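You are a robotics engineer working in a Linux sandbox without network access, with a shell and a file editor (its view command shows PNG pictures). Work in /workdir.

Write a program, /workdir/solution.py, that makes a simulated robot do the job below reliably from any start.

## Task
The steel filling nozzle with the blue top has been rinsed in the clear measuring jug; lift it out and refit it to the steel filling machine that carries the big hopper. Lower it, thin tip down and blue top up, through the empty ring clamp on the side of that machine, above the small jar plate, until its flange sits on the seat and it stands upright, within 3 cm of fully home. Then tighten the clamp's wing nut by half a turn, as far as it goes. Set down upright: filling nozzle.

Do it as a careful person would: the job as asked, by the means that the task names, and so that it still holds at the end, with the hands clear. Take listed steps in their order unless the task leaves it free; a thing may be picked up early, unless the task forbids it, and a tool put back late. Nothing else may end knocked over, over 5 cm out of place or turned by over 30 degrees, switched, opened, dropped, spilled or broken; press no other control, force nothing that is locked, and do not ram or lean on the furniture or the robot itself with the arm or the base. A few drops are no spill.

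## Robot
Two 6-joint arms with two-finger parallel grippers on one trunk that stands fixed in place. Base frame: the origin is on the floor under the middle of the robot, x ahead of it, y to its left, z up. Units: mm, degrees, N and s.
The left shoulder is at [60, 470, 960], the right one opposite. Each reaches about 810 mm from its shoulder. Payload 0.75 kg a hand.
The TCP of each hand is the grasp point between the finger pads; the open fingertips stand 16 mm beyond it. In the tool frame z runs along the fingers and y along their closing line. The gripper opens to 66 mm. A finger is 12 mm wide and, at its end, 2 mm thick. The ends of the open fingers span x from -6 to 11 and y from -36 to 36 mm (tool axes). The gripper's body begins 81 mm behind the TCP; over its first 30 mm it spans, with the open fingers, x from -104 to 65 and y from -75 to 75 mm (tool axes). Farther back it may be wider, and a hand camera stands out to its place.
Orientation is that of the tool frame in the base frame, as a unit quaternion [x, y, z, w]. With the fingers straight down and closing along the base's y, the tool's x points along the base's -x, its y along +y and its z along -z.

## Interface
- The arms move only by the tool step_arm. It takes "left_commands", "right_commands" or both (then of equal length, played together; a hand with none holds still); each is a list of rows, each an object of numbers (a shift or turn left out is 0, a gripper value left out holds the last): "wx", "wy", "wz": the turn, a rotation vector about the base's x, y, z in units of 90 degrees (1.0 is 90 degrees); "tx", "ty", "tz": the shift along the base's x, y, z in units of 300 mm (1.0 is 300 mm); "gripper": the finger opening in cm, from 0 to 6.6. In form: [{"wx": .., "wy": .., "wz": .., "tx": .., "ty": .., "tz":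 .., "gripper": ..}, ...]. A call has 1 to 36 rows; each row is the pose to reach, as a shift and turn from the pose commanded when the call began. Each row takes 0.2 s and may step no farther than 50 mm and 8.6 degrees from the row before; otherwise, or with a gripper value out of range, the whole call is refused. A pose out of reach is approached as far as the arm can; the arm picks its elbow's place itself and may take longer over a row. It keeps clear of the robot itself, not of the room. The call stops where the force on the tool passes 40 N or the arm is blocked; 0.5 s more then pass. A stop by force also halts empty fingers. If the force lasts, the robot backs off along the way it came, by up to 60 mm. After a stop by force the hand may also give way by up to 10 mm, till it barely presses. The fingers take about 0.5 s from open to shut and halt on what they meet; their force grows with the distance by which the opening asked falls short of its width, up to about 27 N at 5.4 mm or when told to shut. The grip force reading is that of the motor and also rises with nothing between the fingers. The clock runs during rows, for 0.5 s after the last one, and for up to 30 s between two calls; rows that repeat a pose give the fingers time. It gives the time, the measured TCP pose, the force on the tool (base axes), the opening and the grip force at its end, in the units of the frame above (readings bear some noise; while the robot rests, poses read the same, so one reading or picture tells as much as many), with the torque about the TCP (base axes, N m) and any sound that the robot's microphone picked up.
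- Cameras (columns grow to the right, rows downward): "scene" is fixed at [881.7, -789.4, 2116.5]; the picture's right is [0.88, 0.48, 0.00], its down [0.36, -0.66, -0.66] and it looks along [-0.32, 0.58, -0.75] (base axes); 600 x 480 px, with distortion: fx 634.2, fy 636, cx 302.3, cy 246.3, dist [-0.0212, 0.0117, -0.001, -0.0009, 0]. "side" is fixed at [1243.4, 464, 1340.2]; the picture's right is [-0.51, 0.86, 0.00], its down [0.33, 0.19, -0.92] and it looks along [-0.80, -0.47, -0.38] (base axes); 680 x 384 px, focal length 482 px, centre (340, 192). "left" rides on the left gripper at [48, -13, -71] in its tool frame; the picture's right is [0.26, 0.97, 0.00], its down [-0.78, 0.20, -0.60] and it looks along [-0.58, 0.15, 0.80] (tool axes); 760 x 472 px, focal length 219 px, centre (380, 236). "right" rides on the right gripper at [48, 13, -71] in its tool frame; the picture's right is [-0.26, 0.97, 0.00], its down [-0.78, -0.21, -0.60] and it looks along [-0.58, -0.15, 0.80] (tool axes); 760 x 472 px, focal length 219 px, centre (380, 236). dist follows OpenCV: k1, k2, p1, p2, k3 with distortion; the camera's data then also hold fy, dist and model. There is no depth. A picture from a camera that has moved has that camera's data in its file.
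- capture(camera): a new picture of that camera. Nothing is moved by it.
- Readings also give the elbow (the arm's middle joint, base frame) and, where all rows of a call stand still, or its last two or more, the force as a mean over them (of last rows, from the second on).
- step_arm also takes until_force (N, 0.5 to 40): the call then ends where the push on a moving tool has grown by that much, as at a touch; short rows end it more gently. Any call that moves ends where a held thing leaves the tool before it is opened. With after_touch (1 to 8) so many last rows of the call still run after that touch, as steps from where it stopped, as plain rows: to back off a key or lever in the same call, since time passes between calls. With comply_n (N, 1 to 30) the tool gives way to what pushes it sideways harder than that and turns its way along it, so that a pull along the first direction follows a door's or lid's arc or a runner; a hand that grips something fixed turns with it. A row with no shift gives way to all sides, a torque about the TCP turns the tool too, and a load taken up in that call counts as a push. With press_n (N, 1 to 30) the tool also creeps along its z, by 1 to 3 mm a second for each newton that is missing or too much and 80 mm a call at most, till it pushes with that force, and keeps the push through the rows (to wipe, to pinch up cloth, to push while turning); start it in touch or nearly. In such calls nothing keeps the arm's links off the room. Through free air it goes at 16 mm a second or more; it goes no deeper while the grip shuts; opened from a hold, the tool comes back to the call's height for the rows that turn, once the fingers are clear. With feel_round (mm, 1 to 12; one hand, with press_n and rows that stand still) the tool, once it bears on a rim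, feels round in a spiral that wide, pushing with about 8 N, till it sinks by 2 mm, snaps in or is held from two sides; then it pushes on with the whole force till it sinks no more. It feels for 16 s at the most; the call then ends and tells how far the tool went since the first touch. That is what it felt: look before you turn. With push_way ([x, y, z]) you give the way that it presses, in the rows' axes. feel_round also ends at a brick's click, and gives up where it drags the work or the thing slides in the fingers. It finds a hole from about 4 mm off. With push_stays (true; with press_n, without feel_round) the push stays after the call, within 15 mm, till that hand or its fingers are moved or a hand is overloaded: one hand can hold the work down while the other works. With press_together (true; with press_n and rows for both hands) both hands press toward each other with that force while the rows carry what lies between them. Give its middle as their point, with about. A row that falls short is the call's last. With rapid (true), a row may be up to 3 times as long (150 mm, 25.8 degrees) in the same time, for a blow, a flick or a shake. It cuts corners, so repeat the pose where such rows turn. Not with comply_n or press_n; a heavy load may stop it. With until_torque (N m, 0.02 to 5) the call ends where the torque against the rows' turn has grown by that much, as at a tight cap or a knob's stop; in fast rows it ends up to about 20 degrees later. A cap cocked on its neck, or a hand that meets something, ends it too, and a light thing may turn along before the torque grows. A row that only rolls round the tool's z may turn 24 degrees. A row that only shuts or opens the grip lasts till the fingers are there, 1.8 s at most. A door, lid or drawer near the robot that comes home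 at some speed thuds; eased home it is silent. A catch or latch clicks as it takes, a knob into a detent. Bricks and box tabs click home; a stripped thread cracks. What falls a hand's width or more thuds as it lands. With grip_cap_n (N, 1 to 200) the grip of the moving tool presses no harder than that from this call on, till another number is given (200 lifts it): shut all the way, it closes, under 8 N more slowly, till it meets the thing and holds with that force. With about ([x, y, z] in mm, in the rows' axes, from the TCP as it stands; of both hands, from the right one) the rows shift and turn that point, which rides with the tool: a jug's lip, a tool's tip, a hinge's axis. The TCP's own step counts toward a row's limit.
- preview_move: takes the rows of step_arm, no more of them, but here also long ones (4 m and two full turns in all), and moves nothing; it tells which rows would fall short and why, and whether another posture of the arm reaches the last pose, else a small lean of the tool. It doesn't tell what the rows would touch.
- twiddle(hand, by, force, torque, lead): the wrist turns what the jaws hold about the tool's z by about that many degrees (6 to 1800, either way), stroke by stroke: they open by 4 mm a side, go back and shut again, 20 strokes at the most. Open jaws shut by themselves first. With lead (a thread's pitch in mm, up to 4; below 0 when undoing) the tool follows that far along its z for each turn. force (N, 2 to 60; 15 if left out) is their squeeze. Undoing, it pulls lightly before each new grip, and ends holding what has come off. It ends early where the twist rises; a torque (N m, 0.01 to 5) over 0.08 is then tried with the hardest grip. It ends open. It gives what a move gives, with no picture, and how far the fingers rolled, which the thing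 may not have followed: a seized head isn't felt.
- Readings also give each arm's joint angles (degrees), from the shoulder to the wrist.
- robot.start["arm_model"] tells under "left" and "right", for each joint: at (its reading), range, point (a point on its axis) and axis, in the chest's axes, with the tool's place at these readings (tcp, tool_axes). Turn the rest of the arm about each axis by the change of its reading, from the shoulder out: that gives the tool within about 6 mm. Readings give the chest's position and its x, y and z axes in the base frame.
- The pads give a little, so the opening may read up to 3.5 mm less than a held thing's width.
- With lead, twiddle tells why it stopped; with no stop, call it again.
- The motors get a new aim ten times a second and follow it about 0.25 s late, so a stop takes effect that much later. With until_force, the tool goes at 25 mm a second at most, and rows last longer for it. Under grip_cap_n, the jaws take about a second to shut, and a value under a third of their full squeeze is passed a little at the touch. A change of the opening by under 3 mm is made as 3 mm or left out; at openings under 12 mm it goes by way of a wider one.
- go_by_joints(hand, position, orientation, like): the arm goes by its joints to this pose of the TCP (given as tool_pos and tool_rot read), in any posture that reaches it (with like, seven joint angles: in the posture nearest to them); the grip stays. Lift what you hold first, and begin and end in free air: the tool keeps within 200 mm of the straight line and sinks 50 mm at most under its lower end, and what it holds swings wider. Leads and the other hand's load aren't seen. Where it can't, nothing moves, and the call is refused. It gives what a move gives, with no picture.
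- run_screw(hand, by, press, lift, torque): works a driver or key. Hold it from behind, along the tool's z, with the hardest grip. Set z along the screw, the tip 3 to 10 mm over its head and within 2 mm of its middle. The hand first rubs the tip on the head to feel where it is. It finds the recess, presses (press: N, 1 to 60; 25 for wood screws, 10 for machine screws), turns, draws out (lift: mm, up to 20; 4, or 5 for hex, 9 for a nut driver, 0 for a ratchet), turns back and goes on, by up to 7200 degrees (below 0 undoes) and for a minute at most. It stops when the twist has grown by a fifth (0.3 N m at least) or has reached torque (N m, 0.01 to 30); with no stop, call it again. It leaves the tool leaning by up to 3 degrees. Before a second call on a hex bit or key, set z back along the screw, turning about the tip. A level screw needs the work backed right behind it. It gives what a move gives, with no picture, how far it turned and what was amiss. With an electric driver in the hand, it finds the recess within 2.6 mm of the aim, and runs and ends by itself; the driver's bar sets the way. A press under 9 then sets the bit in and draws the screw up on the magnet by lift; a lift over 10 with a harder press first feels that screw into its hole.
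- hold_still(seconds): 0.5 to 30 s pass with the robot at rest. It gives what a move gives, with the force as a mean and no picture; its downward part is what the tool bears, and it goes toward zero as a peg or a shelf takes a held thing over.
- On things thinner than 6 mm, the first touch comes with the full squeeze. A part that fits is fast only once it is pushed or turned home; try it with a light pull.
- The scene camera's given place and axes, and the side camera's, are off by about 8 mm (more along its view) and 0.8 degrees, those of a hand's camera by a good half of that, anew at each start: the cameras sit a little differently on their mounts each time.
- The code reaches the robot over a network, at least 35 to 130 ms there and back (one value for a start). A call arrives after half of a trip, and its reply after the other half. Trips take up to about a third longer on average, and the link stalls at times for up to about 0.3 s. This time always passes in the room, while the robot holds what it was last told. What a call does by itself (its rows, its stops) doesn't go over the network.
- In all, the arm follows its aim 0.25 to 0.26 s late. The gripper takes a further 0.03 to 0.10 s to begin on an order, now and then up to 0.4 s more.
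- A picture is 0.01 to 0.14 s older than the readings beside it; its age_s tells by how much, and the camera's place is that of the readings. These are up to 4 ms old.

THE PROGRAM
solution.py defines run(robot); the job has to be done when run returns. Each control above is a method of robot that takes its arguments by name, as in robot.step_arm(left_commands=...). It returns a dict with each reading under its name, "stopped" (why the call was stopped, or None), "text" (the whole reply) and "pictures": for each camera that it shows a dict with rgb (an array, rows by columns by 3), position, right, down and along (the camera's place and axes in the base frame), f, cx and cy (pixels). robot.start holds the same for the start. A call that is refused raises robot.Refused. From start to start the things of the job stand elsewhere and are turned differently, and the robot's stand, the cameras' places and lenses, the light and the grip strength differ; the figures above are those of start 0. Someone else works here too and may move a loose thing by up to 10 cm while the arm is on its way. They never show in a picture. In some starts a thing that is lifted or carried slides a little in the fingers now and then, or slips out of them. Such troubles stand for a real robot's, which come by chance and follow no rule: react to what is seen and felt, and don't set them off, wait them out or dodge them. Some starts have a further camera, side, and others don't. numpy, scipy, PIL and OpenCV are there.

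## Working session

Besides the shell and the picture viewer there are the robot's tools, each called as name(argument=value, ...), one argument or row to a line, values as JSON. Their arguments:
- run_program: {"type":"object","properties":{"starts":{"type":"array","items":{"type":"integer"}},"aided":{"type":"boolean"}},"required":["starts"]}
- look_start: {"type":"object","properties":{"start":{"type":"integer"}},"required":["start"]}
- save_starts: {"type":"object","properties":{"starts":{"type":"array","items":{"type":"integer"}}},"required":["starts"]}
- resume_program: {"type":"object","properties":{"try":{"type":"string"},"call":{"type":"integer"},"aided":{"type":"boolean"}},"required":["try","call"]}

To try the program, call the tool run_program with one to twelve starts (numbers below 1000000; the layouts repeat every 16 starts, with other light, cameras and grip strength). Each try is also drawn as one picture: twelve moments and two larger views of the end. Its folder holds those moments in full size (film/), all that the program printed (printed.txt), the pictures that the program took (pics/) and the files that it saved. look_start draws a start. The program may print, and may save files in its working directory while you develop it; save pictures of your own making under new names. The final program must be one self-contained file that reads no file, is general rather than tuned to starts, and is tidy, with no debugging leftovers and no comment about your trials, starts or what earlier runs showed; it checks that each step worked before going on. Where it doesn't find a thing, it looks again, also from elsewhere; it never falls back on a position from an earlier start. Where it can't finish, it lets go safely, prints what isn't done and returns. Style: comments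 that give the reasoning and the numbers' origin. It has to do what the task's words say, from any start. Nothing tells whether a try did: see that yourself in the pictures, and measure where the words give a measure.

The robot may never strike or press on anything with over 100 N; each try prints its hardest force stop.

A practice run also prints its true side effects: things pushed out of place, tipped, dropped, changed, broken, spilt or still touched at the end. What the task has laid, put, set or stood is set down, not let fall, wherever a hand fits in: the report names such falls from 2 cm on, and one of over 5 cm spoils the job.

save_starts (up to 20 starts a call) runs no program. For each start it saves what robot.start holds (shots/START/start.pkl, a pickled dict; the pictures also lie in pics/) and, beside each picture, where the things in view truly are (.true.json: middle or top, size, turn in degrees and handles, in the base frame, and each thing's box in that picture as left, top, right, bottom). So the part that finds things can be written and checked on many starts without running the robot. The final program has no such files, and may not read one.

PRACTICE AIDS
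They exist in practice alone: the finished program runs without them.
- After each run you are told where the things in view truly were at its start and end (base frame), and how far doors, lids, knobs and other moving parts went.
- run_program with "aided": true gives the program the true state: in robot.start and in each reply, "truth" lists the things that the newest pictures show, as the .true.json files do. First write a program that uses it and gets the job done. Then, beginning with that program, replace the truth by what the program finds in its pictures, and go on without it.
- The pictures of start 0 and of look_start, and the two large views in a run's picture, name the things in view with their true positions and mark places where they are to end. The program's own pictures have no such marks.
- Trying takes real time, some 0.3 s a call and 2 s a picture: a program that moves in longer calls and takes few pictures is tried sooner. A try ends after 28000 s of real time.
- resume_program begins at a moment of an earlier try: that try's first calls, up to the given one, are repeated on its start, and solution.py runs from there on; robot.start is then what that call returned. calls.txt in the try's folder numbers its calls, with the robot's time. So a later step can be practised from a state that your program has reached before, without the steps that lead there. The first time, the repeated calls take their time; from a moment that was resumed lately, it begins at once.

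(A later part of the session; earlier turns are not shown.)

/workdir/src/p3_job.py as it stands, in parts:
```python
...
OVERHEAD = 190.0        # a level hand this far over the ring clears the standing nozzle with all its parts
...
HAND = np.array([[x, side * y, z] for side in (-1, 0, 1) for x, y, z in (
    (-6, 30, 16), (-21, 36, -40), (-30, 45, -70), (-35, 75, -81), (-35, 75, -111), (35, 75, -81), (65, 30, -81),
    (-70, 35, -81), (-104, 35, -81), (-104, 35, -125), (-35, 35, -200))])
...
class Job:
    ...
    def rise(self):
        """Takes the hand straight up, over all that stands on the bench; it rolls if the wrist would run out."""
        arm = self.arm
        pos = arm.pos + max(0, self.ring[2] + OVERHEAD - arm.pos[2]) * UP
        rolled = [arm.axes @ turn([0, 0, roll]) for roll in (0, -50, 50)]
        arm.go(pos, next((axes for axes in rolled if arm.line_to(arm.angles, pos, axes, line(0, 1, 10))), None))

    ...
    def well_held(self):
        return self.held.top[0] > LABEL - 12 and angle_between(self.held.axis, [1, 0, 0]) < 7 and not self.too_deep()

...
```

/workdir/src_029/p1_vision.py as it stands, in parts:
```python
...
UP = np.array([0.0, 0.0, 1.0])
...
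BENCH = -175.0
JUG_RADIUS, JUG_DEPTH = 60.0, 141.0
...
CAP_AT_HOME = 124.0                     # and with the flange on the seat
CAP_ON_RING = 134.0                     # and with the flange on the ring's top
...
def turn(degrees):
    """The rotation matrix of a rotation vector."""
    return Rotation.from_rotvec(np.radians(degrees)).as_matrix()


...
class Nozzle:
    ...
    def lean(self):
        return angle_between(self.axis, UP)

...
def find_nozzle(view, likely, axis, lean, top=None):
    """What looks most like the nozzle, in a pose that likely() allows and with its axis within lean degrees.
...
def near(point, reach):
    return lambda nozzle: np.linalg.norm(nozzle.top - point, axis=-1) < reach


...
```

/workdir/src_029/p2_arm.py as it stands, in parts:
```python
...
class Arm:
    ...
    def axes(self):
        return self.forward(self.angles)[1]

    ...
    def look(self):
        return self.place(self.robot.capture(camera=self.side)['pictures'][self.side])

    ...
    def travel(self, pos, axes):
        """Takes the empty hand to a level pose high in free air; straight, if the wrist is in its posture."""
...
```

```bash
cd /workdir; cat src/p2_arm.py
```

```text
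# ---------------------------------------------------------------- the arm

class Arm:
    """One arm, moved to true poses: it allows for its joints' zero errors and for their friction."""

    JOINTS = [0, 1, 3, 4, 5, 6]     # of the seven in the readings; the third is fixed
    ROW_SHIFT, ROW_TURN, ROWS = 45.0, 8.0, 36       # within step_arm's limits

    def __init__(self, robot, side, room):
        self.robot, self.side, self.room = robot, side, room
        start, model = robot.start, robot.start['arm_model'][side]
        chest, origin = np.array(start['chest axes']).T, np.array(start['chest position'])
        self.model_angles = np.array(model['at'])[self.JOINTS]
        self.limits = np.array(model['range'])[self.JOINTS]
        self.pivots = np.array(model['point'])[self.JOINTS] @ chest.T + origin
        self.hinges = unit(np.array(model['axis'])[self.JOINTS] @ chest.T)
        self.model_pos = chest @ model['tcp'] + origin
        self.model_axes = Rotation.from_matrix(chest @ np.array(model['tool_axes']).T).as_matrix()
        self.shoulder = self.pivots[1]
        self.reach = np.linalg.norm(np.diff(self.pivots[[1, 2, 4]], axis=0), axis=1).sum()     # of the wrist
        self.hand_length = np.linalg.norm(self.model_pos - self.pivots[4])
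        # Six zero errors, which together turn the hand by 2 to 6 degrees, and the camera's turn on its mount.
        self.errors = np.zeros(9)
        self.error_cov = np.diag([2.0] * 6 + [0.5] * 3) ** 2
        self.note(start)
        self.aim = self.read_pos, self.read_axes    # the commanded pose, from which rows count
        self.way = np.ones(6, int)                  # 1 where a joint last turned forward, else 0
        self.bear(False)
        camera = View(start['pictures'][side])
        self.camera_given = (camera.pos - self.read_pos) @ self.read_axes
        self.camera_pos, self.camera_axes = self.camera_given, self.read_axes.T @ camera.axes
        self.camera_checked = 0.0
        self.start_view = self.place(start['pictures'][side])

    # ---- kinematics

    def forward(self, angles):
        """The tool's position and axes, and each joint's pivot and hinge, at these angles."""
        axes, shift, pivots, hinges = np.eye(3), np.zeros(3), [], []
        for pivot, hinge, spin in zip(self.pivots, self.hinges, turn(self.hinges * (angles - self.model_angles)[:, None])):
            pivots.append(axes @ pivot + shift)
            hinges.append(axes @ hinge)
            axes = axes @ spin
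            shift = pivots[-1] - axes @ pivot
        return axes @ self.model_pos + shift, axes @ self.model_axes, np.array(pivots), np.array(hinges)

    def inverse(self, pos, axes, angles):
        """The angles for a pose, sought from the given ones, and by how many mm they miss it."""
        lever = 200.0       # a turn counts as the shift that it makes a hand's length away
        for _ in range(50):
            at, at_axes, pivots, hinges = self.forward(angles)
            miss = np.r_[pos - at, lever * np.radians(turn_between(at_axes, axes))]
            if np.abs(miss).max() < 0.05:
                break
            slope = np.r_[np.cross(hinges, at - pivots).T, lever * hinges.T]
            step = np.degrees(slope.T @ np.linalg.solve(slope @ slope.T + 25 * np.eye(6), miss))
            angles = np.clip(angles + step * min(1, 25 / np.abs(step).max()), *self.limits.T)
        return angles, np.linalg.norm(miss)

    def postures(self, pos, axes):
        """The sets of angles that reach a pose with the elbow up, those with the wrist bent upward first."""
        waist = self.model_angles[0] + self.hinges[0, 2] * (bearing(pos - self.shoulder)
                                                             - bearing(self.pivots[4] - self.shoulder))
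        found = []
        for wrist in grid([-135, -45, 45, 135], [-40, 40], [-100, 100]):
            angles, miss = self.inverse(pos, axes, np.r_[waist, 0, 90, wrist])
            if miss < 1 and not any(np.abs(angles - other).max() < 5 for other in found):
                found.append(angles)
        return sorted(found, key=lambda angles: angles[4])

    def wrist_for(self, pos, axes):
        return pos - self.hand_length * axes[:, 2] - self.shoulder

    def slack(self, pos, axes):
        """How much farther the arm could stretch at a pose."""
        return self.reach - np.linalg.norm(self.wrist_for(pos, axes))

    def ease(self, pos, axes, bend):
        """How comfortably the arm holds its hand level at a pose: 1 is ample, and below 0 it can't.

        With the camera on top, the hand can't lie in the arm's own plane: its roll joint ends there. So the
        wrist stays bent to one side, to the left with bend 1 and to the right with -1.
        """
        wrist = self.wrist_for(pos, axes)
        bent = bend * ((bearing(axes[:, 2]) - bearing(wrist) + 180) % 360 - 180)
        return min(1, self.slack(pos, axes) / 40, (np.linalg.norm(wrist[:2]) - 130) / 130,
                   (bent - 6) / 14, (100 - bent) / 20)

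    def roll_room(self, angles):
        """How far the last joint lets the hand roll clockwise from these angles."""
        forward = self.hinges[5] @ self.model_axes[:, 2] > 0
        return abs(self.limits[5, int(forward)] - angles[5])

    def line_to(self, angles, pos, axes, shares):
        """The angles along the straight way from these angles to a pose, or None if it leaves the arm's reach."""
        first_pos, first_axes = self.forward(angles)[:2]
        spin, path = turn_between(first_axes, axes), []
        for share in shares:
            angles, miss = self.inverse(first_pos + share * (pos - first_pos), turn(share * spin) @ first_axes, angles)
            if miss > 2:
                return None
            path.append(angles)
        return path

    # ---- readings

    def note(self, reply):
        def reading(name):
            return np.array(reply[f'{self.side}_{name}'], float)

        self.read_pos, self.read_axes = reading('tool_pos'), Rotation.from_quat(reading('tool_rot')).as_matrix()
        # The pose is read more finely than the angles are.
        self.read_angles = self.inverse(self.read_pos, self.read_axes, reading('joint angles')[self.JOINTS])[0]
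        self.opening, self.grip_force = float(reading('gripper_width')), float(reading('finger_force'))

    @property
    def angles(self):
        return self.read_angles + self.errors[:6]

    @property
    def pos(self):
        return self.forward(self.angles)[0]

    @property
    def axes(self):
        return self.forward(self.angles)[1]

    def pin(self, point):
        """A place as the arm saw it; unpin gives it back with all that was learnt of the errors since."""
        return self.read_angles, (point - self.pos) @ self.axes

    def unpin(self, pin):
        pos, axes = self.forward(pin[0] + self.errors[:6])[:2]
        return pos + axes @ pin[1]

    # ---- the hand's camera

    def look(self):
        return self.place(self.robot.capture(camera=self.side)['pictures'][self.side])

    def place(self, picture):
        """The view from where the camera truly is. Its room edges refine the errors, by a Kalman step."""
        view = View(picture)
        # The arm creeps a little after a move; the picture's place is the later reading.
        self.read_pos = view.pos - self.read_axes @ self.camera_given
        self.read_angles = self.inverse(self.read_pos, self.read_axes, self.read_angles)[0]

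        def mount():
            axes = turn(self.errors[6:]) @ self.camera_axes
            view.pos, view.axes = self.camera_pos, axes
            if self.camera_checked < 0.7 and self.opening > 60:
                shift, seen = find_camera_shift(view, self.opening)
                if seen > max(0.4, self.camera_checked):
                    self.camera_pos, self.camera_checked = self.camera_pos + shift, seen
            view.pos, view.axes = self.pos + self.axes @ self.camera_pos, self.axes @ axes

        mount()
        self.error_cov += np.diag([0.05] * 6 + [0.0] * 3) ** 2      # the links' sag changes with the posture
        slope = np.c_[self.forward(self.angles)[3].T, self.axes]
        doubt = slope @ self.error_cov @ slope.T
        error, cov = view_error(view, self.room, np.clip(3 * np.sqrt(doubt.diagonal().max()), 2, 9))
        weight = np.linalg.inv(doubt + cov + np.eye(3) * 0.05 ** 2)
        if error @ weight @ error < 60:     # beyond that, other edges were taken for the room's
            gain = self.error_cov @ slope.T @ weight
            self.errors += gain @ error
            self.error_cov -= gain @ slope @ self.error_cov
        mount()
        return view

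    # ---- moving

    def bear(self, loaded):
        """Takes note of a load that is taken up or put down; what was learnt of the friction no longer holds."""
        self.loaded, self.more_lead = loaded, np.zeros((2, 6))

    def lead(self, angles, way):
        """How far the command must run ahead of each joint to turn it that way.

        Measured: friction and weight add up while the shoulder or the elbow rises, and all but cancel while it
        sinks. The shoulder's share grows with the wrist's reach. The nozzle's weight bends both a little more.
        """
        reach = np.linalg.norm((self.forward(angles)[2][4] - self.shoulder)[:2])
        usual = np.array([[-0.1, -0.0062 * reach, -0.8, -0.2, -0.2, -0.15], [0.1, -0.1, 0.05, 0.2, 0.2, 0.15]])
        return (usual + self.more_lead)[way, range(6)] + self.loaded * np.array([0, -0.6, -0.4, 0, 0, 0])

    def send(self, poses, opening=None, **options):
        """Commands these poses, as the motors read them, row by row. False if the arm was stopped."""
        for first in range(0, len(poses), self.ROWS):
            rows, part = [], poses[first:first + self.ROWS]
            for pos, axes in part:
                row = np.r_[(pos - self.aim[0]) / 300, turn_between(self.aim[1], axes) / 90]
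                rows.append(dict(zip(('tx', 'ty', 'tz', 'wx', 'wy', 'wz'), row.tolist())))
                if opening is not None:
                    rows[-1]['gripper'] = opening / 10
            reply = self.robot.step_arm(**{self.side + '_commands': rows}, **options)
            self.note(reply)
            self.aim = part[-1]
            if reply['stopped'] or 'out of reach' in reply['text']:
                # The robot has reset the commanded pose; a move by the joints to where it stands makes it known.
                self.swing_to(self.angles + self.lead(self.angles, self.way))
                return False
        return True

    def follow(self, path, learn=True):
        """Runs through these true angles, a row for each."""
        poses, before, moved = [self.aim], self.angles, np.zeros(6, bool)
        for i, angles in enumerate(path):
            # A joint changes its way only for a move that counts: 0.04 degrees is half a mm at arm's length.
            change = path[min(i + 2, len(path) - 1)] - before
            self.way = np.where(np.abs(change) > 0.04, change > 0, self.way)
            moved |= np.abs(change) > 0.04
            before = angles
            pos, axes = self.forward(angles - self.errors[:6] + self.lead(angles, self.way))[:2]
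            shift, spin = pos - poses[-1][0], turn_between(poses[-1][1], axes)
            pieces = int(max(np.linalg.norm(shift) / self.ROW_SHIFT, np.linalg.norm(spin) / self.ROW_TURN)) + 1
            poses += [(pos - k / pieces * shift, turn(-k / pieces * spin) @ axes) for k in range(pieces - 1, -1, -1)]
        arrived = self.send(poses[1:] + poses[-1:])
        if learn and arrived:
            # The wrist's joints end up some 0.3 degrees off at random, so they learn more slowly.
            more = moved * [0.5, 0.7, 0.7, 0.3, 0.4, 0.3] * np.clip(path[-1] - self.angles, -1, 1)
            self.more_lead[self.way, range(6)] = np.clip(self.more_lead[self.way, range(6)] + more, -1.5, 1.5)
        return arrived

    def go(self, pos, axes=None, speed=120.0, learn=True):
        """Moves straight to a pose, starting and ending gently; speed is the mean, in mm a second."""
        axes = self.axes if axes is None else axes
        for speed in (speed, speed / 2, speed / 3):     # in a stretched arm, mere friction can pass for a force
            way = max(np.linalg.norm(pos - self.pos), 4 * np.linalg.norm(turn_between(self.axes, axes)))
            time = np.linspace(0, 1, int(way / (0.2 * speed)) + 3)[1:]
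            path = self.line_to(self.angles, pos, axes, time * time * (3 - 2 * time))
            if path is None:
                raise Unfinished('a pose is out of the arm\'s reach')
            if self.follow(path, learn):
                return
        raise Unfinished('the arm is blocked')

    def settle(self, pos, axes, within, point=(0, 0, 0), speed=60.0):
        """Moves to a pose and corrects till a point of the tool frame is within so many mm along x, y and z."""
        for _ in range(5):
            self.go(pos, axes, speed)
            if np.linalg.norm((self.pos - pos + (self.axes - axes) @ point) / within) < 1:
                break

    def swing_to(self, angles):
        """Moves by the joints, as a change of the wrist's posture needs."""
        angles = angles - self.errors[:6]
        pos, axes = self.forward(angles)[:2]
        self.way = (angles > self.read_angles).astype(int)
        reply = self.robot.go_by_joints(hand=self.side, position=pos.tolist(), like=np.insert(angles, 2, 0).tolist(),
                                        orientation=Rotation.from_matrix(axes).as_quat().tolist())
        self.note(reply)
        self.aim = (self.read_pos, self.read_axes) if reply['stopped'] else (pos, axes)
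        if reply['stopped']:
            raise Unfinished('the arm is blocked')

    def travel(self, pos, axes):
        """Takes the empty hand to a level pose high in free air; straight, if the wrist is in its posture."""
        postures = self.postures(pos, axes)
        if not postures:
            raise Unfinished('a pose is out of the arm\'s reach')
        path = self.line_to(self.angles, pos, axes, line(0, 1, 20))
        if self.angles[4] < 0 and path and np.abs(path[-1] - postures[0]).max() < 5:
            self.go(pos, axes)
        else:
            self.swing_to(postures[0])

    def fingers(self, opening, squeeze=200):
        """Opens or shuts the fingers; the squeeze is in N, and 200 is all that they have."""
        if not any(self.send([self.aim] * 4, opening, grip_cap_n=squeeze) for _ in range(3)):   # a stop halts them
            raise Unfinished('the fingers are blocked')
```

```bash
cd /workdir; head -c 29000 src/p3_job.py
```

```text
# ---------------------------------------------------------------- the job

# Places for the fingers, below the cap's top. The hexagon is as near to the nozzle's weight as the jug's rim lets
# them come. The label, just above it, serves where the nozzle leans on that rim, and for a grip that has to slide.
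HEXAGON, LABEL = 56.0, 42.0
SEEN = 0.45             # of an outline; the right thing shows 0.55 to 0.85 of it, and look-alikes up to 0.35
OVERHEAD = 190.0        # a level hand this far over the ring clears the standing nozzle with all its parts
# The places that the TCP passes, as (back along the fingers, up), from the cap's top and from the ring.
WAY_AT_JUG = [(80, 130), (60, -HEXAGON), (0, -HEXAGON), (0, 40), (30, 120)]
WAY_AT_RING = [(90, OVERHEAD), (0, 210), (0, 90), (90, 90)]
# Points on the hand's underside and flanks, in the tool frame: fingers, body, housing and wrist.
HAND = np.array([[x, side * y, z] for side in (-1, 0, 1) for x, y, z in (
    (-6, 30, 16), (-21, 36, -40), (-30, 45, -70), (-35, 75, -81), (-35, 75, -111), (35, 75, -81), (65, 30, -81),
    (-70, 35, -81), (-104, 35, -81), (-104, 35, -125), (-35, 35, -200))])


class Lost(Unfinished):
    """The grip on the nozzle is lost."""


class Job:
    def __init__(self, robot):
        self.robot = robot
        self.room = find_room(View(robot.start['pictures']['scene']))
        self.arms = [Arm(robot, side, self.room) for side in ('left', 'right')]
        self.arm, self.bend = None, 1       # the arm that works, and the way its wrist is bent
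        self.ring = self.ring_pin = None
        self.nozzle = None                  # as last seen
        self.held = None                    # the nozzle in the tool frame, while it is in the fingers
        self.jug = None                     # the middle of the jug's floor

    # ---- looking round

    def fixed_view(self, camera):
        view = View(self.robot.capture(camera=camera)['pictures'][camera])
        view.axes = turn(view_error(view, self.room, 2)[0]) @ view.axes
        return view

    def wide_views(self):
        """Views of the bench, as many as are asked for: the fixed cameras', then the hands' from high up."""
        cameras = [name for name in ('scene', 'side') if name in self.robot.start['pictures']]
        for camera in cameras:
            yield self.fixed_view(camera)
        for arm in self.arms:
            self.stand_aside(arm)
        for camera in cameras:
            yield self.fixed_view(camera)
        for arm in self.arms:
            inward = -np.sign(arm.shoulder[1])
            for heading in (45, 10, -30):
                place = arm.shoulder + turn(UP * inward * (heading + 10)) @ [420, 0, 330]
                arm.travel(place, hand_pose(inward * (heading - 10), 10))
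                yield arm.look()
            self.stand_aside(arm)

    def stand_aside(self, arm):
        """Takes a hand up and in front of its own shoulder, away from the work."""
        place, down = arm.shoulder + [240, 0, 200], hand_pose(0, 90, 180)
        if np.linalg.norm(arm.pos - place) > 30:
            arm.swing_to(arm.postures(place, down)[-1])

    def nozzle_in(self, view):
        """The nozzle standing on the bench within the arms' reach, from a wide view."""
        height = self.ring[2] + CAP_IN_JUG

        def likely(nozzle):
            ahead, up = nozzle.top[..., 0], nozzle.top[..., 2]
            return (np.abs(up - height) < 80) & (ahead > 100) & (ahead < self.ring[0] + 150)

        nozzle = find_nozzle(view, likely, UP, 4)
        if nozzle.seen > SEEN:      # from afar its height tells the distance better than its size does
            ray = nozzle.top - view.pos
            return Nozzle(view.pos + ray * (height - view.pos[2]) / ray[2], UP, nozzle.seen)

    def survey(self):
        """Finds the machine and the nozzle, chooses the arm, and makes sure of the ring from close by."""
        views = []
        for view in self.wide_views():
            views.append(view)
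            self.ring, sure = find_machine(view, self.room)
            if sure < SEEN:
                continue
            self.nozzle = next(filter(None, map(self.nozzle_in, views)), None)
            if self.nozzle and self.choose_arm() and self.inspect_ring():
                self.jug = self.nozzle.tip
                return
        raise Unfinished('the ring clamp and the nozzle were not both found within one arm\'s reach')

    def heading_for(self, arm, bend, point, way):
        """How good the best heading of the level hand is for a way, and that heading.

        The hand comes as squarely from the front as the arm's comfort allows: the hopper is beside the ring.
        """
        def merit(heading):
            axes = hand_pose(heading)
            ease = min(arm.ease(point - back * axes[:, 2] + up * UP, axes, bend) for back, up in way)
            return ease - abs(heading - bearing(self.room[:, 0])) / 200

        return max((merit(heading), heading) for heading in span(90, 2.0))

    def level_axes(self, point, way):
        return hand_pose(self.heading_for(self.arm, self.bend, point, way)[1])

    def choose_arm(self):
        def merit(choice):
            return min(self.heading_for(*choice, self.nozzle.top, WAY_AT_JUG)[0],
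                       self.heading_for(*choice, self.ring, WAY_AT_RING)[0])

        self.arm, self.bend = max(((arm, bend) for arm in self.arms for bend in (1, -1)), key=merit)
        if merit((self.arm, self.bend)) < -0.5:
            return False
        idle = self.arms[self.arm is self.arms[0]]
        if min(np.linalg.norm((idle.pos - place)[:2]) for place in (self.nozzle.top, self.ring)) < 350:
            self.stand_aside(idle)
        return True

    def inspect_ring(self):
        arm, axes = self.arm, self.level_axes(self.ring, WAY_AT_RING)
        for back, aside in ((90, 0), (130, -30), (60, 20)):
            arm.travel(self.ring + OVERHEAD * UP - back * axes[:, 2] - aside * axes[:, 1], axes)
            ring, seen = find_ring(arm.look(), self.room, self.ring, 45, 30)
            if seen > 0.55:
                self.ring, self.ring_pin = ring, arm.pin(ring)
                return True
        return False

    def see_nozzle(self, reach, lean, view=None):
        """Looks for the nozzle near where it was, with the hand's camera. True if it is there."""
        view, last = view or self.arm.look(), self.nozzle

        def likely(nozzle):     # let go, it rests with its tip on the bench or just over it, or else in the ring
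            tip = nozzle.tip - self.ring
            rests = (np.abs(tip[..., 2] - BENCH - 15) < 45) | (np.linalg.norm(tip[..., :2], axis=-1) < 40)
            return near(last.top, reach)(nozzle) & (rests | bool(self.held))

        nozzle = find_nozzle(view, near(last.top, min(reach, 60)), last.axis, 5, last.top)
        if nozzle.seen < SEEN + 0.2:
            other = find_nozzle(view, likely, last.axis, lean)
            if other.seen > max(nozzle.seen, SEEN) + 0.05:      # a wider search meets more look-alikes
                nozzle = other
        if nozzle.seen > SEEN:
            self.nozzle = nozzle
        return nozzle.seen > SEEN

    def rise(self):
        """Takes the hand straight up, over all that stands on the bench; it rolls if the wrist would run out."""
        arm = self.arm
        pos = arm.pos + max(0, self.ring[2] + OVERHEAD - arm.pos[2]) * UP
        rolled = [arm.axes @ turn([0, 0, roll]) for roll in (0, -50, 50)]
        arm.go(pos, next((axes for axes in rolled if arm.line_to(arm.angles, pos, axes, line(0, 1, 10))), None))

    def look_down_at_nozzle(self):
        """Finds the nozzle from above: first over where it was, then round about."""
        arm = self.arm
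        for shift in ((0, 0), (-70, 0), (0, 150), (0, -150), (-120, 250), (-120, -250)):
            place = np.r_[self.nozzle.below_top(LABEL)[:2] + shift, self.ring[2] + CAP_IN_JUG]
            merit, heading = self.heading_for(arm, self.bend, place, WAY_AT_JUG[:1])
            if merit > -0.3:
                axes = hand_pose(heading)
                arm.travel(place + WAY_AT_JUG[0][1] * UP - WAY_AT_JUG[0][0] * axes[:, 2], axes)
                if self.see_nozzle(350, 65) and self.nozzle.lean < 45:
                    return
        raise Unfinished('the nozzle is not to be seen standing or leaning in the jug')

    # ---- taking the nozzle

    def clearance(self, pos, axes):
        """How far the hand keeps from the jug, the bench and the machine's side."""
        points = pos + HAND @ axes.T
        from_jug, from_ring = points - self.jug, (points - self.ring) @ self.room
        return np.min([np.maximum(np.linalg.norm(from_jug[:, :2], axis=1) - JUG_RADIUS, from_jug[:, 2] - JUG_DEPTH),
                       from_ring[:, 2] - BENCH + 20 * (HAND[:, 2] > 0), np.maximum(-from_ring[:, 0] - 50, -from_ring[:, 1] - 70)])

    def way_for(self, first, poses):
        """How comfortably straight moves lead through these poses from the first angles: below 0 they don't."""
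        arm, path = self.arm, [first]
        for pose in poses:
            part = arm.line_to(path[-1], *pose, line(0, 1, 8))
            if part is None:
                return -1
            path += part
        path = np.array(path)
        to_limits = np.minimum(path - arm.limits[:, 0], arm.limits[:, 1] - path)[:, 3:].min()
        return min(1, to_limits / 15, (np.abs(path[:, 4]).min() - 8) / 15)      # a straight wrist loses its way

    def grip_for_leaning(self):
        """The hand's axes for a nozzle that leans in the jug, and the arm's angles above it.

        The fingers close square to it. They may slant along it, which keeps the housing off the rim, but the cap
        then hides more from the camera. The wrist keeps its posture, so that it can go on from there.
        """
        arm, nozzle = self.arm, self.nozzle
        grip, standing = nozzle.below_top(LABEL), self.jug + (NOZZLE_LENGTH - LABEL) * UP
        level = self.level_axes(standing + LABEL * UP, WAY_AT_JUG)
        choices = []
        for aside, slant in grid(span(90, 7.5), [0, 8, 16, 24]):
            upright = hand_pose(bearing(level[:, 2]) + aside, slant)
            axes = swing(UP, nozzle.axis) @ upright
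            room = min(self.clearance(grip - back * axes[:, 2], axes) for back in (0, 30, 60))
            if room > 0 and axes[2, 2] < 0.1:       # with the fingers raised, the wrist would come near the bench
                merit = 1 + min(room, 12) / 12 - (slant / 22) ** 2 - abs(aside) / 200
                choices.append((merit, aside, slant, axes, upright))
        best = (0, None, None)
        for merit, *_, axes, upright in sorted(choices, reverse=True):
            if merit + 1 < best[0]:
                break
            way = [(grip - 60 * axes[:, 2], axes), (grip, axes), (standing, upright), (standing, level)]
            above = np.r_[way[0][0][:2], self.ring[2] + OVERHEAD - 30]
            for first in arm.postures(above, axes):
                comfort = self.way_for(first, way)
                if comfort > 0 and first[4] < 0 and merit + comfort > best[0]:
                    best = (merit + comfort, axes, first)
        if not best[0]:
            raise Unfinished('the leaning nozzle can\'t be reached')
        return best[1:]

    def approach(self):
        """Brings the open fingers round the nozzle. It is seen anew at each step, as the jug may be moved."""
        arm = self.arm
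        for _ in range(5):
            self.look_down_at_nozzle()
            if self.nozzle.lean < 5:
                self.jug, axes, depth = self.nozzle.tip, self.level_axes(self.nozzle.top, WAY_AT_JUG), HEXAGON
                arm.travel(self.nozzle.top + WAY_AT_JUG[0][1] * UP - WAY_AT_JUG[0][0] * axes[:, 2], axes)
            else:
                if self.nozzle.lean > 12:       # it rests on the jug's rim, which tells where the jug is now
                    on_rim = self.nozzle.tip + self.nozzle.axis * JUG_DEPTH / self.nozzle.axis[2]
                    self.jug[:2] = on_rim[:2] - (JUG_RADIUS - 16) * unit(self.nozzle.axis[:2])
                (axes, angles), depth = self.grip_for_leaning(), LABEL
                arm.swing_to(angles)
            planned = self.nozzle.axis
            for back, within in ((60, 3), (25, 3), (0, [1.5, 1.5, 2])):
                before = self.nozzle
                if depth == LABEL:
                    axes, planned = swing(planned, before.axis) @ axes, before.axis
                arm.settle(before.below_top(depth) - back * axes[:, 2], axes, within)
                if not self.see_nozzle(160, 35) or np.linalg.norm(self.nozzle.top - before.top) > 6 + back / 4:
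                    break
            else:
                return
            arm.go(arm.pos - (60 - back) * axes[:, 2])
            self.rise()
        raise Unfinished('the fingers could not be brought round the nozzle')

    def holding(self):
        # Its body is 28 mm thick; deep in the fingers, which form a V, that reads up to 10 mm less.
        return 12 < self.arm.opening < 36 and self.arm.grip_force > 5

    def grip(self):
        arm = self.arm
        arm.fingers(0)
        self.held = self.nozzle.moved(-arm.axes.T @ arm.pos, arm.axes.T)
        arm.bear(True)
        self.see_held()

    def release(self):
        self.arm.fingers(44)
        self.arm.bear(False)
        self.held = None

    def back_off(self):
        arm = self.arm
        arm.fingers(66)
        arm.go(arm.pos - 80 * arm.axes[:, 2])

    def see_held(self):
        """Measures how the nozzle lies in the fingers, and gives the view."""
        arm = self.arm
        if not self.holding():      # the fingers may yet catch a nozzle that slides
            arm.fingers(0)
        view = arm.look()
        self.nozzle = self.held.moved(arm.pos, arm.axes)
        if not self.holding():
            raise Lost('the nozzle slipped out of the fingers')
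        if self.see_nozzle(120, 35, view):
            self.held = self.nozzle.moved(-arm.axes.T @ arm.pos, arm.axes.T)
        return view

    def tip_at(self, place, axes, lean=10.0):
        """The hand's pose that has the held nozzle's tip at a place.

        The nozzle is upright, unless that stretches the arm, which then moves badly: each degree that it leans
        toward the hand, up to lean, brings the wrist 4.7 mm nearer.
        """
        axes = swing(axes @ self.held.axis, UP) @ axes
        short = 45 - self.arm.slack(place - axes @ self.held.tip, axes)
        axes = turn(np.clip(short / 4.7, 0, lean) * unit(np.cross(axes[:, 2], UP))) @ axes
        return place - axes @ self.held.tip, axes

    def at_pads(self):
        """The point of the held nozzle's axis that lies between the pads, in the tool frame."""
        return self.held.below_top(self.held.top[0] / self.held.axis[0])

    def too_deep(self):
        # The fingers form a V, so each slip drives it toward the palm. There its cap hides the rest from the camera.
        return self.at_pads()[2] < -20

    def well_held(self):
        return self.held.top[0] > LABEL - 12 and angle_between(self.held.axis, [1, 0, 0]) < 7 and not self.too_deep()

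    def stand(self, axis):
        """Stands the held nozzle on the jug's floor. It turns about its tip, so the gasket there is not dragged."""
        arm, axes = self.arm, self.arm.axes
        foot = np.r_[self.nozzle.tip[:2], self.jug[2] - 2]
        spin = turn_between(np.eye(3), swing(self.nozzle.axis, axis))
        for share in line(0, 1, int(np.linalg.norm(spin) / 10) + 1)[1:]:
            turned = turn(share * spin) @ axes
            arm.go(foot - turned @ self.held.tip, turned, 30, False)
        self.see_held()

    def slide_grip(self):
        """Slides the fingers down the standing nozzle under a light squeeze; let go, it would topple."""
        arm = self.arm
        axes = swing(arm.axes[:, 0], self.nozzle.axis) @ arm.axes
        arm.fingers(0, 4)
        # The soft arm stops some 8 mm short against the pads' friction.
        arm.go(self.nozzle.below_top(LABEL + 8) - axes @ self.at_pads(), axes, 20, False)
        self.grip()

    def pick(self):
        """Lifts the nozzle clear of the jug by stages, and looks after each whether the wet steel has slid."""
        arm = self.arm
        self.approach()
        self.grip()
        for _ in range(8):
            if self.nozzle.lean > 8 or not self.well_held():
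                # By the jug's wall it leans some degrees inward, which keeps its flange off that wall.
                self.stand(self.jug + 450 * UP - self.nozzle.tip)
            if self.too_deep():
                self.put_back()
                raise Lost('the nozzle slid too deep into the fingers')
            if not self.well_held():
                self.slide_grip()
            axes = self.level_axes(self.jug + NOZZLE_LENGTH * UP, WAY_AT_JUG)
            for height in (15, 35, 60, 95, 135, 175):
                if not self.well_held():
                    break
                if height < 20:     # straight up out of the gasket, then over the jug's middle
                    arm.go(arm.pos + height * UP, None, 25)
                else:
                    arm.go(*self.tip_at(self.jug + height * UP, axes, height / 18), 25 if height < 80 else 50)
                self.see_held()
            else:
                return
        raise Unfinished('the nozzle keeps slipping')

    # ---- seating it

    def lower_to(self, place, axes, speed):
        """Lowers the tip to a place, and gives by how much it was held up."""
        # Under the seat is a sleeve with 2 mm of play, so the deeper the tip is, the less the nozzle may lean.
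        lean = np.degrees(2 / max(self.ring[2] - place[2], 12))
        self.arm.go(*self.tip_at(place, axes, lean), speed, False)
        self.see_held()
        return self.nozzle.tip[2] - place[2]

    def insert(self):
        """Threads the tip through the seat's hole, which leaves it some 3 mm, and lowers the flange onto the clamp."""
        arm = self.arm
        self.ring = arm.unpin(self.ring_pin)
        axes, aim = self.level_axes(self.ring, WAY_AT_RING), np.zeros(3)
        arm.go(*self.tip_at(self.ring + 40 * UP - 70 * axes[:, 2], axes), 90)
        self.see_held()
        for _ in range(8):
            # Short steps in one direction: the joints' friction is then the same in the last, blind one.
            for height, within in ((36, 4), (19, 2.5), (5, 1.3)):
                arm.settle(*self.tip_at(self.ring + aim + height * UP, axes), [within, within, 7], self.held.tip, 30)
                ring, seen = find_ring(self.see_held(), self.room, self.ring, 12, 4)
                if seen > SEEN:
                    self.ring = ring
            if self.lower_to(self.ring + aim - 21 * UP, axes, 25) > 9:      # it sits on the hole's rim
                aim -= 0.4 * (self.nozzle.tip - self.ring) * [1, 1, 0]
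            elif all(self.lower_to(self.ring + height * UP, axes, 25) < 9 for height in (-50, -80)):
                break
        else:
            raise Unfinished('the tip does not enter the seat')
        for past in (4, 10, 16, 22):
            if self.lower_to(self.ring + (CAP_ON_RING - NOZZLE_LENGTH - past) * UP, axes, 15) > 4:
                break
        self.release()

    def at_ring(self):
        return np.linalg.norm((self.nozzle.tip - self.ring)[:2]) < 100

    def seated(self):
        """Whether the nozzle stands upright and home in the ring, as seen from here or else from above."""
        arm, axes = self.arm, self.level_axes(self.ring, WAY_AT_RING)
        for back in (None, 90, 140):
            if back:
                self.rise()
                arm.travel(self.ring + OVERHEAD * UP - back * axes[:, 2], axes)
            nozzle = find_nozzle(arm.look(), near(self.ring + CAP_AT_HOME * UP, 28), UP, 5, self.ring + CAP_ON_RING * UP)
            if nozzle.seen > SEEN and nozzle.lean < 5 and np.linalg.norm((nozzle.tip - self.ring)[:2]) < 15:
                return True
        return False

    def refit(self):
        for _ in range(5):
            try:
                self.pick()
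                self.insert()
            except Lost as why:
                print(f'{why}; taking it afresh.'.capitalize())
                self.release()
            self.back_off()
            if self.at_ring() and self.seated():
                return
            self.rise()
        raise Unfinished('the nozzle does not stand home in the ring')

    # ---- the wing nut

    def nut_pose(self, back, roll):
        """The fingers point along the nut's axis, but for a little pitch that lifts the wrist over the jug."""
        axes = self.room @ hand_pose(0, 8, roll)
        return self.ring + self.room @ WING - back * axes[:, 2], axes

    def stroke(self, turned):
        """Takes the wing by its faces and turns it clockwise, as far as the wrist goes or till the nut's stop.

        Gives how far the nut has been turned then, and whether the stop was felt.
        """
        arm = self.arm
        # Two rolls suit the wing: the one that leaves the wrist more room is taken.
        choices = [(arm.roll_room(angles), roll, angles) for roll in (-90, 90)
                   for angles in arm.postures(*self.nut_pose(14, roll + turned))[:1]]
        choices = [choice for choice in choices if choice[0] < np.ptp(arm.limits[5]) - 12]
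        if not choices:
            raise Unfinished('the wing nut is out of reach')
        room, roll, angles = max(choices)
        pos, axes = self.nut_pose(45 if turned else 90, roll + turned)
        arm.swing_to(arm.inverse(pos + (0 if turned else 70) * UP, axes, angles)[0])
        arm.fingers(40)
        for back, within in ((50, 6), (34, 3), (14, 2)):        # the fingertips end 4 mm short of the nut's hub
            arm.settle(*self.nut_pose(back, roll + turned), within)
        arm.fingers(0)
        # The nut rides on the clamp's front half, which a pull would open: so the hand bears on by half a mm.
        back, tight = (self.ring + self.room @ WING - arm.pos) @ arm.axes[:, 2] - 0.5, False
        for goal in [goal for goal in (60, 120, 170, 188, 196, 204, 212) if turned < goal < turned + room - 6]:
            if not 3 < arm.opening < 14:        # the wing is 6 mm thick, and lies a little askew in the fingers
                break
            pos, axes = self.nut_pose(back, roll + goal)
            arm.go(pos, axes, 150, False)
            # Free, the wrist trails by under half a degree; the stop holds it back by 2 or 3.
            turned, tight = goal, goal > 170 and turn_between(arm.axes, axes) @ axes[:, 2] > 1.5
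            if tight:
                break
        arm.go(arm.pos, None, 30, False)        # takes the strain out of the arm, or it springs as the fingers open
        arm.fingers(44)
        arm.go(*self.nut_pose(45, roll + turned - 15))
        return min(turned, 180), tight

    def tighten(self):
        turned = 0
        for _ in range(4):
            turned, tight = self.stroke(turned)
            if tight:
                break
        self.arm.go(self.arm.pos - 45 * self.room[:, 0] + 70 * UP)
        if not tight:
            raise Unfinished('the wing nut\'s stop was not felt')
        if not self.seated():
            raise Unfinished('the nozzle no longer stands home in the ring')

    # ---- giving up

    def put_back(self):
        """Leaves the held nozzle in the seat if its tip is in there, and else takes it back to the jug."""
        arm = self.arm
        self.see_held()
        if self.at_ring() and self.nozzle.tip[2] < self.ring[2] + SEAT - 10:
            self.lower_to(self.ring + (CAP_ON_RING - NOZZLE_LENGTH - 4) * UP, arm.axes, 15)
            return
        axes = self.level_axes(self.jug + NOZZLE_LENGTH * UP, WAY_AT_JUG)
        if np.linalg.norm((self.nozzle.tip - self.jug)[:2]) > JUG_RADIUS:
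            arm.go(arm.pos + max(0, self.ring[2] + 30 - self.nozzle.tip[2]) * UP, None, 30)
            arm.go(*self.tip_at(self.jug + 180 * UP, axes), 60)
            self.lower_to(self.jug + 110 * UP, axes, 50)
        # Left standing free, it could topple and upset the jug. So it is laid over to the side that the wrist's
        # roll allows, 4 degrees short of the wall, and the opening finger lowers it the rest of the way.
        self.lower_to(self.jug + 8 * UP, axes, 40)
        side = np.sign(arm.roll_room(arm.angles) - np.ptp(arm.limits[5]) / 2) * axes[:, 1]
        self.stand(UP + np.tan(np.radians(12)) * side)

    def let_go(self):
        """Sets down what is held and takes the hand away; each step is tried, whatever came of the one before."""
        if self.arm:
            for step in [self.put_back] * bool(self.held) + [self.release, self.back_off, self.rise]:
                try:
                    step()
                except (Unfinished, self.robot.Refused) as why:
                    print(f'While letting go: {why}.')


def run(robot):
    job = Job(robot)
    to_do = 'the nozzle is not refitted and the wing nut is not tightened'
    try:
        job.survey()
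        job.refit()
        to_do = 'the nozzle was seated, but the clamp is not known to be tight on it'
        job.tighten()
        print('Done: the nozzle stands in the ring clamp, and the wing nut is at its stop.')
    except (Unfinished, robot.Refused) as why:
        job.let_go()
        print(f'Not done: {to_do} ({why}).')
```

```bash
cd /workdir; awk 'length > 120 {print FILENAME": "FNR": "length}' src/p1_vision.py src/p2_arm.py src/p3_job.py; ls; ls runs | tail -20
```

```text
src/p2_arm.py: 42: 123
src/p3_job.py: 174: 130
src/p3_job.py: 394: 121
D.pkl
S.pkl
V.pkl
build.sh
dev.txt
e1.py
e2.py
e3.py
e4.py
exp_base.py
fing.npy
fing.pkl
held.pkl
kin.py
lib.py
mont.py
nutstat.py
o1.txt
o2.txt
pics
runs
shots
show.sh
solution.py
src
src_016
src_018
src_022
src_024
src_029
start0
summ.py
t1.py
t10.py
t11.py
t12.py
t13.py
t14.py
t15.py
t16.py
t17.py
t18.py
t19.py
t2.py
t20.py
t21.py
t22.py
t23.py
t24.py
t25.py
t26.py
t27.py
t28.py
t29.py
t3.py
t30.py
t31.py
t32.py
t33.py
t34.py
t35.py
t36.py
t37.py
t38.py
t39.py
t4.py
t5.py
t6.py
t7.py
t8.py
t9.py
v
vis.py
zoom.py
027_start35
027_start36
027_start37
027_start38
027_start39
027_start40
027_start41
027_start42
027_start43
028_start1
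028_start15
028_start2
028_start3
028_start4
028_start8
029_start32
029_start33
029_start36
029_start37
029_start52
```

```bash
cd /workdir; cat src/dev.py; ls start0 start0/pics; cat start0/pics/000_scene.json | head -50
```

```text
# ================= dev hook =================
import pickle as _pk, time as _time, traceback as _tb
np.set_printoptions(precision=1, suppress=True, linewidth=200)
_out = open('dev.txt', 'w'); _print = print
def print(*a, **k):
    _print(*a, file=_out, flush=True)
    if not str(a[0]).startswith(' '): _print('#%d' % len(_LOG), *a)
_LOG = []; _FITS = []; _ARMS = []
class _Spy:
    def __init__(s, robot): s._r = robot; s.start = robot.start; s.Refused = robot.Refused; s.n = 0
    def __getattr__(s, name):
        f = getattr(s._r, name)
        def call(**kw):
            r = f(**kw); s.n += 1
            _LOG.append((name, kw, r))
            for t in r.get('truth') or []:
                if name == 'capture' and t['name'] in ('wide filling nozzle',): print('      truth', t.get('centre'), 'tilt', t.get('tilt'), t.get('foot_top_z'), [(u['name'][:6], u.get('now', u.get('centre'))) for u in r['truth'] if u['name'] in ('clamp wing nut', 'nozzle clamp', 'lotion jug')])
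            return r
        return call
_init = Arm.__init__
def _init2(s, *a): _init(s, *a); _ARMS.append(s); print('  arm', s.side, 'cam', s.camera_pos - s.camera_given, '%.2f' % s.camera_checked, 'err', s.errors)
Arm.__init__ = _init2
def _state(s):
    r = _LOG[-1][2]
    return 'F%s w%.1f/%.0f%s' % (np.round(r[s.side + '_wrist_force']).astype(int), s.opening, s.grip_force, ' STOP ' + str(r['stopped']) if r['stopped'] else '') + (' ' + r['text'].split('\n')[-1] if 'sound' in r['text'] or 'heard' in r['text'] else '')
_follow = Arm.follow
def _follow2(s, path, *a, **k):
    n = len(_LOG); ok = _follow(s, path, *a, **k); p, R = s.forward(path[-1])[:2]
    print('  #%d t%.0f go' % (len(_LOG), _LOG[-1][2]['clock']), p, 'err', s.pos - p, turn_between(R, s.axes), 'dq', s.angles - path[-1], ''.join('-+'[w] for w in s.way), _state(s))
    if not ok: print('stopped', [(l[2]['stopped'] or l[2]['text'][-200:])[:90] for l in _LOG[n:-1]][-1:])
    return ok
Arm.follow = _follow2
_swing = Arm.swing_to
def _swing2(s, q): _swing(s, q); print('  #%d swing' % len(_LOG), s.side, q, s.pos, _state(s))
Arm.swing_to = _swing2
_fing = Arm.fingers
def _fing2(s, *a, **k): _fing(s, *a, **k); print('  #%d fingers' % len(_LOG), a, s.pos, _state(s))
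Arm.fingers = _fing2
_look = Arm.look
_VIEWS = []
def _look2(s):
    e = s.errors.copy(); v = _look(s); v.call = len(_LOG); v.tool = (s.pos, s.axes); v.angles = s.angles
    _VIEWS.append(v); print('  #%d look' % len(_LOG), 'derr', s.errors - e); return v
Arm.look = _look2
_search = Edges.search
def _search2(s, shape, *a, **k):
    pose, seen = _search(s, shape, *a, **k)
    if hasattr(s.view, 'call') and seen > 0.25:
        px, nrm, sg = trace(s.view, shape(pose)); d, w = s.nearest(px, nrm, sg, 2)
        s.view.__dict__.setdefault('marks', []).append((px, (np.abs(d) < .7) & (w > .4), seen))
    return pose, seen
Edges.search = _search2
_fn = find_nozzle
def find_nozzle(*a, **k):
    n = _fn(*a, **k); print('     nozzle', n.top, np.degrees(n.axis[:2]), '%.2f' % n.seen, 'lean range', a[3]); return n
_fr = find_ring
def find_ring(view, room, guess, *a, **k):
    r = _fr(view, room, guess, *a, **k); print('     ring', r[0], 'vs guess', r[0] - guess, '%.2f' % r[1]); return r
def _note(name, text):
    f = getattr(Job, name)
    def g(s, *a, **k):
        n = len(_LOG); r = f(s, *a, **k); t = text(s, a, r)
        if t: print(name, 'from #%d' % n, t)
        return r
    setattr(Job, name, g)
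_note('stand', lambda s, a, r: 'lean %.1f' % s.nozzle.lean)
_note('slide_grip', lambda s, a, r: 'held %s %s lean %.1f' % (s.held.top, np.degrees(s.held.axis[1:]), s.nozzle.lean))
_note('lower_to', lambda s, a, r: r >= 9 and a[0][2] > s.ring[2] - 90 and 'CAUGHT %s' % (s.nozzle.tip - s.ring))
_note('stroke', lambda s, a, r: str(r))
_sh = Job.see_held
def _sh2(s):
    h = s.held; v = _sh(s); d = s.held.top - h.top; a = angle_between(s.held.axis, h.axis)
    if np.linalg.norm(d) > 3 or a > 2: print('slid', d, '%.1f deg' % a, 'tip', s.nozzle.tip)
    return v
Job.see_held = _sh2
_sn = Job.see_nozzle
def _sn2(s, *a):
    h = s.nozzle; r = _sn(s, *a)
    if not r: print('nozzle not seen')
    elif s.held is None and np.linalg.norm(s.nozzle.top - h.top) > 30: print('nozzle moved', s.nozzle.top - h.top, 'lean %.0f' % s.nozzle.lean)
    return r
Job.see_nozzle = _sn2
_run = run
def run(robot):
    spy = _Spy(robot); t = _time.time()
    try: _run(spy)
    except Exception: print(_tb.format_exc())
    print('calls', len(_LOG), 'real %.0f s' % (_time.time() - t))
    for v in _VIEWS:
        k = 2; im = cv2.resize(v.rgb[..., ::-1].astype(np.uint8), None, fx=k, fy=k, interpolation=cv2.INTER_CUBIC)
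        for px, ok, seen in getattr(v, 'marks', []):
            for p, o in zip(px, ok):
                if np.abs(p).max() < 2000: cv2.circle(im, tuple(np.round(((p + .5) * k - .5) * 16).astype(int).tolist()), 16, (0, 255, 0) if o else (0, 0, 255), -1, cv2.LINE_AA, 4)
        cv2.imwrite('fit_%03d.jpg' % v.call, im)
    for name, kw, r in _LOG:
        for p in r.get('pictures', {}).values(): p['rgb'] = np.asarray(p['rgb'], np.uint8)
    _pk.dump(dict(start=robot.start, log=_LOG, views=[dict(call=v.call, pos=v.pos, axes=v.axes, tool=v.tool, angles=v.angles) for v in _VIEWS]), open('log.pkl', 'wb'))
_ins = Job.insert
def _ins2(s): print('insert with held', s.held.top, np.degrees(s.held.axis[1:]), 'w', s.arm.opening); _ins(s)
Job.insert = _ins2
start0:
pics

start0/pics:
000_left.json
000_left.png
000_right.json
000_right.png
000_scene.json
000_scene.png
000_side.json
000_side.png
{"position": [881.7, -789.4, 2116.5], "right": [0.8753, 0.4836, 0.0], "down": [0.3636, -0.6581, -0.6593], "along": [-0.3188, 0.577, -0.7519], "f": 634.2, "cx": 302.3, "cy": 246.3, "fy": 636.0, "dist": [-0.0212, 0.0117, -0.001, -0.0009, 0], "model": "radial", "age_s": 0.042}
```

```bash
cd /workdir; python3 - <<'EOF'
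import re
def sub(path, old, new):
    s = open(path).read(); assert s.count(old) == 1, (path, old, s.count(old)); open(path, 'w').write(s.replace(old, new))
sub('src/p2_arm.py', """        for pivot, hinge, spin in zip(self.pivots, self.hinges, turn(self.hinges * (angles - self.model_angles)[:, None])):
""", """        spins = turn(self.hinges * (angles - self.model_angles)[:, None])
        for pivot, hinge, spin in zip(self.pivots, self.hinges, spins):
""")
sub('src/p3_job.py', """        return np.min([np.maximum(np.linalg.norm(from_jug[:, :2], axis=1) - JUG_RADIUS, from_jug[:, 2] - JUG_DEPTH),
                       from_ring[:, 2] - BENCH + 20 * (HAND[:, 2] > 0), np.maximum(-from_ring[:, 0] - 50, -from_ring[:, 1] - 70)])
""", """        return np.min([np.maximum(np.linalg.norm(from_jug[:, :2], axis=1) - JUG_RADIUS, from_jug[:, 2] - JUG_DEPTH),
                       from_ring[:, 2] - BENCH + 20 * (HAND[:, 2] > 0),
                       np.maximum(-from_ring[:, 0] - 50, -from_ring[:, 1] - 70)])
""")
sub('src/p3_job.py', """        for back in (None, 90, 140):
            if back:
                self.rise()
                arm.travel(self.ring + OVERHEAD * UP - back * axes[:, 2], axes)
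            nozzle = find_nozzle(arm.look(), near(self.ring + CAP_AT_HOME * UP, 28), UP, 5, self.ring + CAP_ON_RING * UP)
""", """        at_home = near(self.ring + CAP_AT_HOME * UP, 28)        # the task allows 30 mm
        for back in (None, 90, 140):
            if back:
                self.rise()
                arm.travel(self.ring + OVERHEAD * UP - back * axes[:, 2], axes)
            nozzle = find_nozzle(arm.look(), at_home, UP, 5, self.ring + CAP_ON_RING * UP)
""")
sub('src/p3_job.py', """    def well_held(self):
""", """    def well_held(self):
        \"\"\"Whether the grip will do for the threading: square, and with room above it for another slide.\"\"\"
""")
sub('src/p3_job.py', """        # Under the seat is a sleeve with 2 mm of play, so the deeper the tip is, the less the nozzle may lean.
""", """        # The tube has 2 mm of play in the seat and jams if it leans more, so the deeper it is, the less it may lean.
""")
EOF
cat > final.sh <<'EOF'
#!/bin/sh
cd /workdir; cat src/p1_vision.py src/p2_arm.py src/p3_job.py > solution.py; python3 -c "import solution"
EOF
chmod +x final.sh; ./final.sh; awk 'length > 120 {print FILENAME": "FNR": "length}' solution.py; wc -l solution.py; grep -n "truth\|open(\|pickle" solution.py; python3 -m pyflakes solution.py 2>&1 | head
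```

```text
1248 solution.py
python3.13: No module named pyflakes
```

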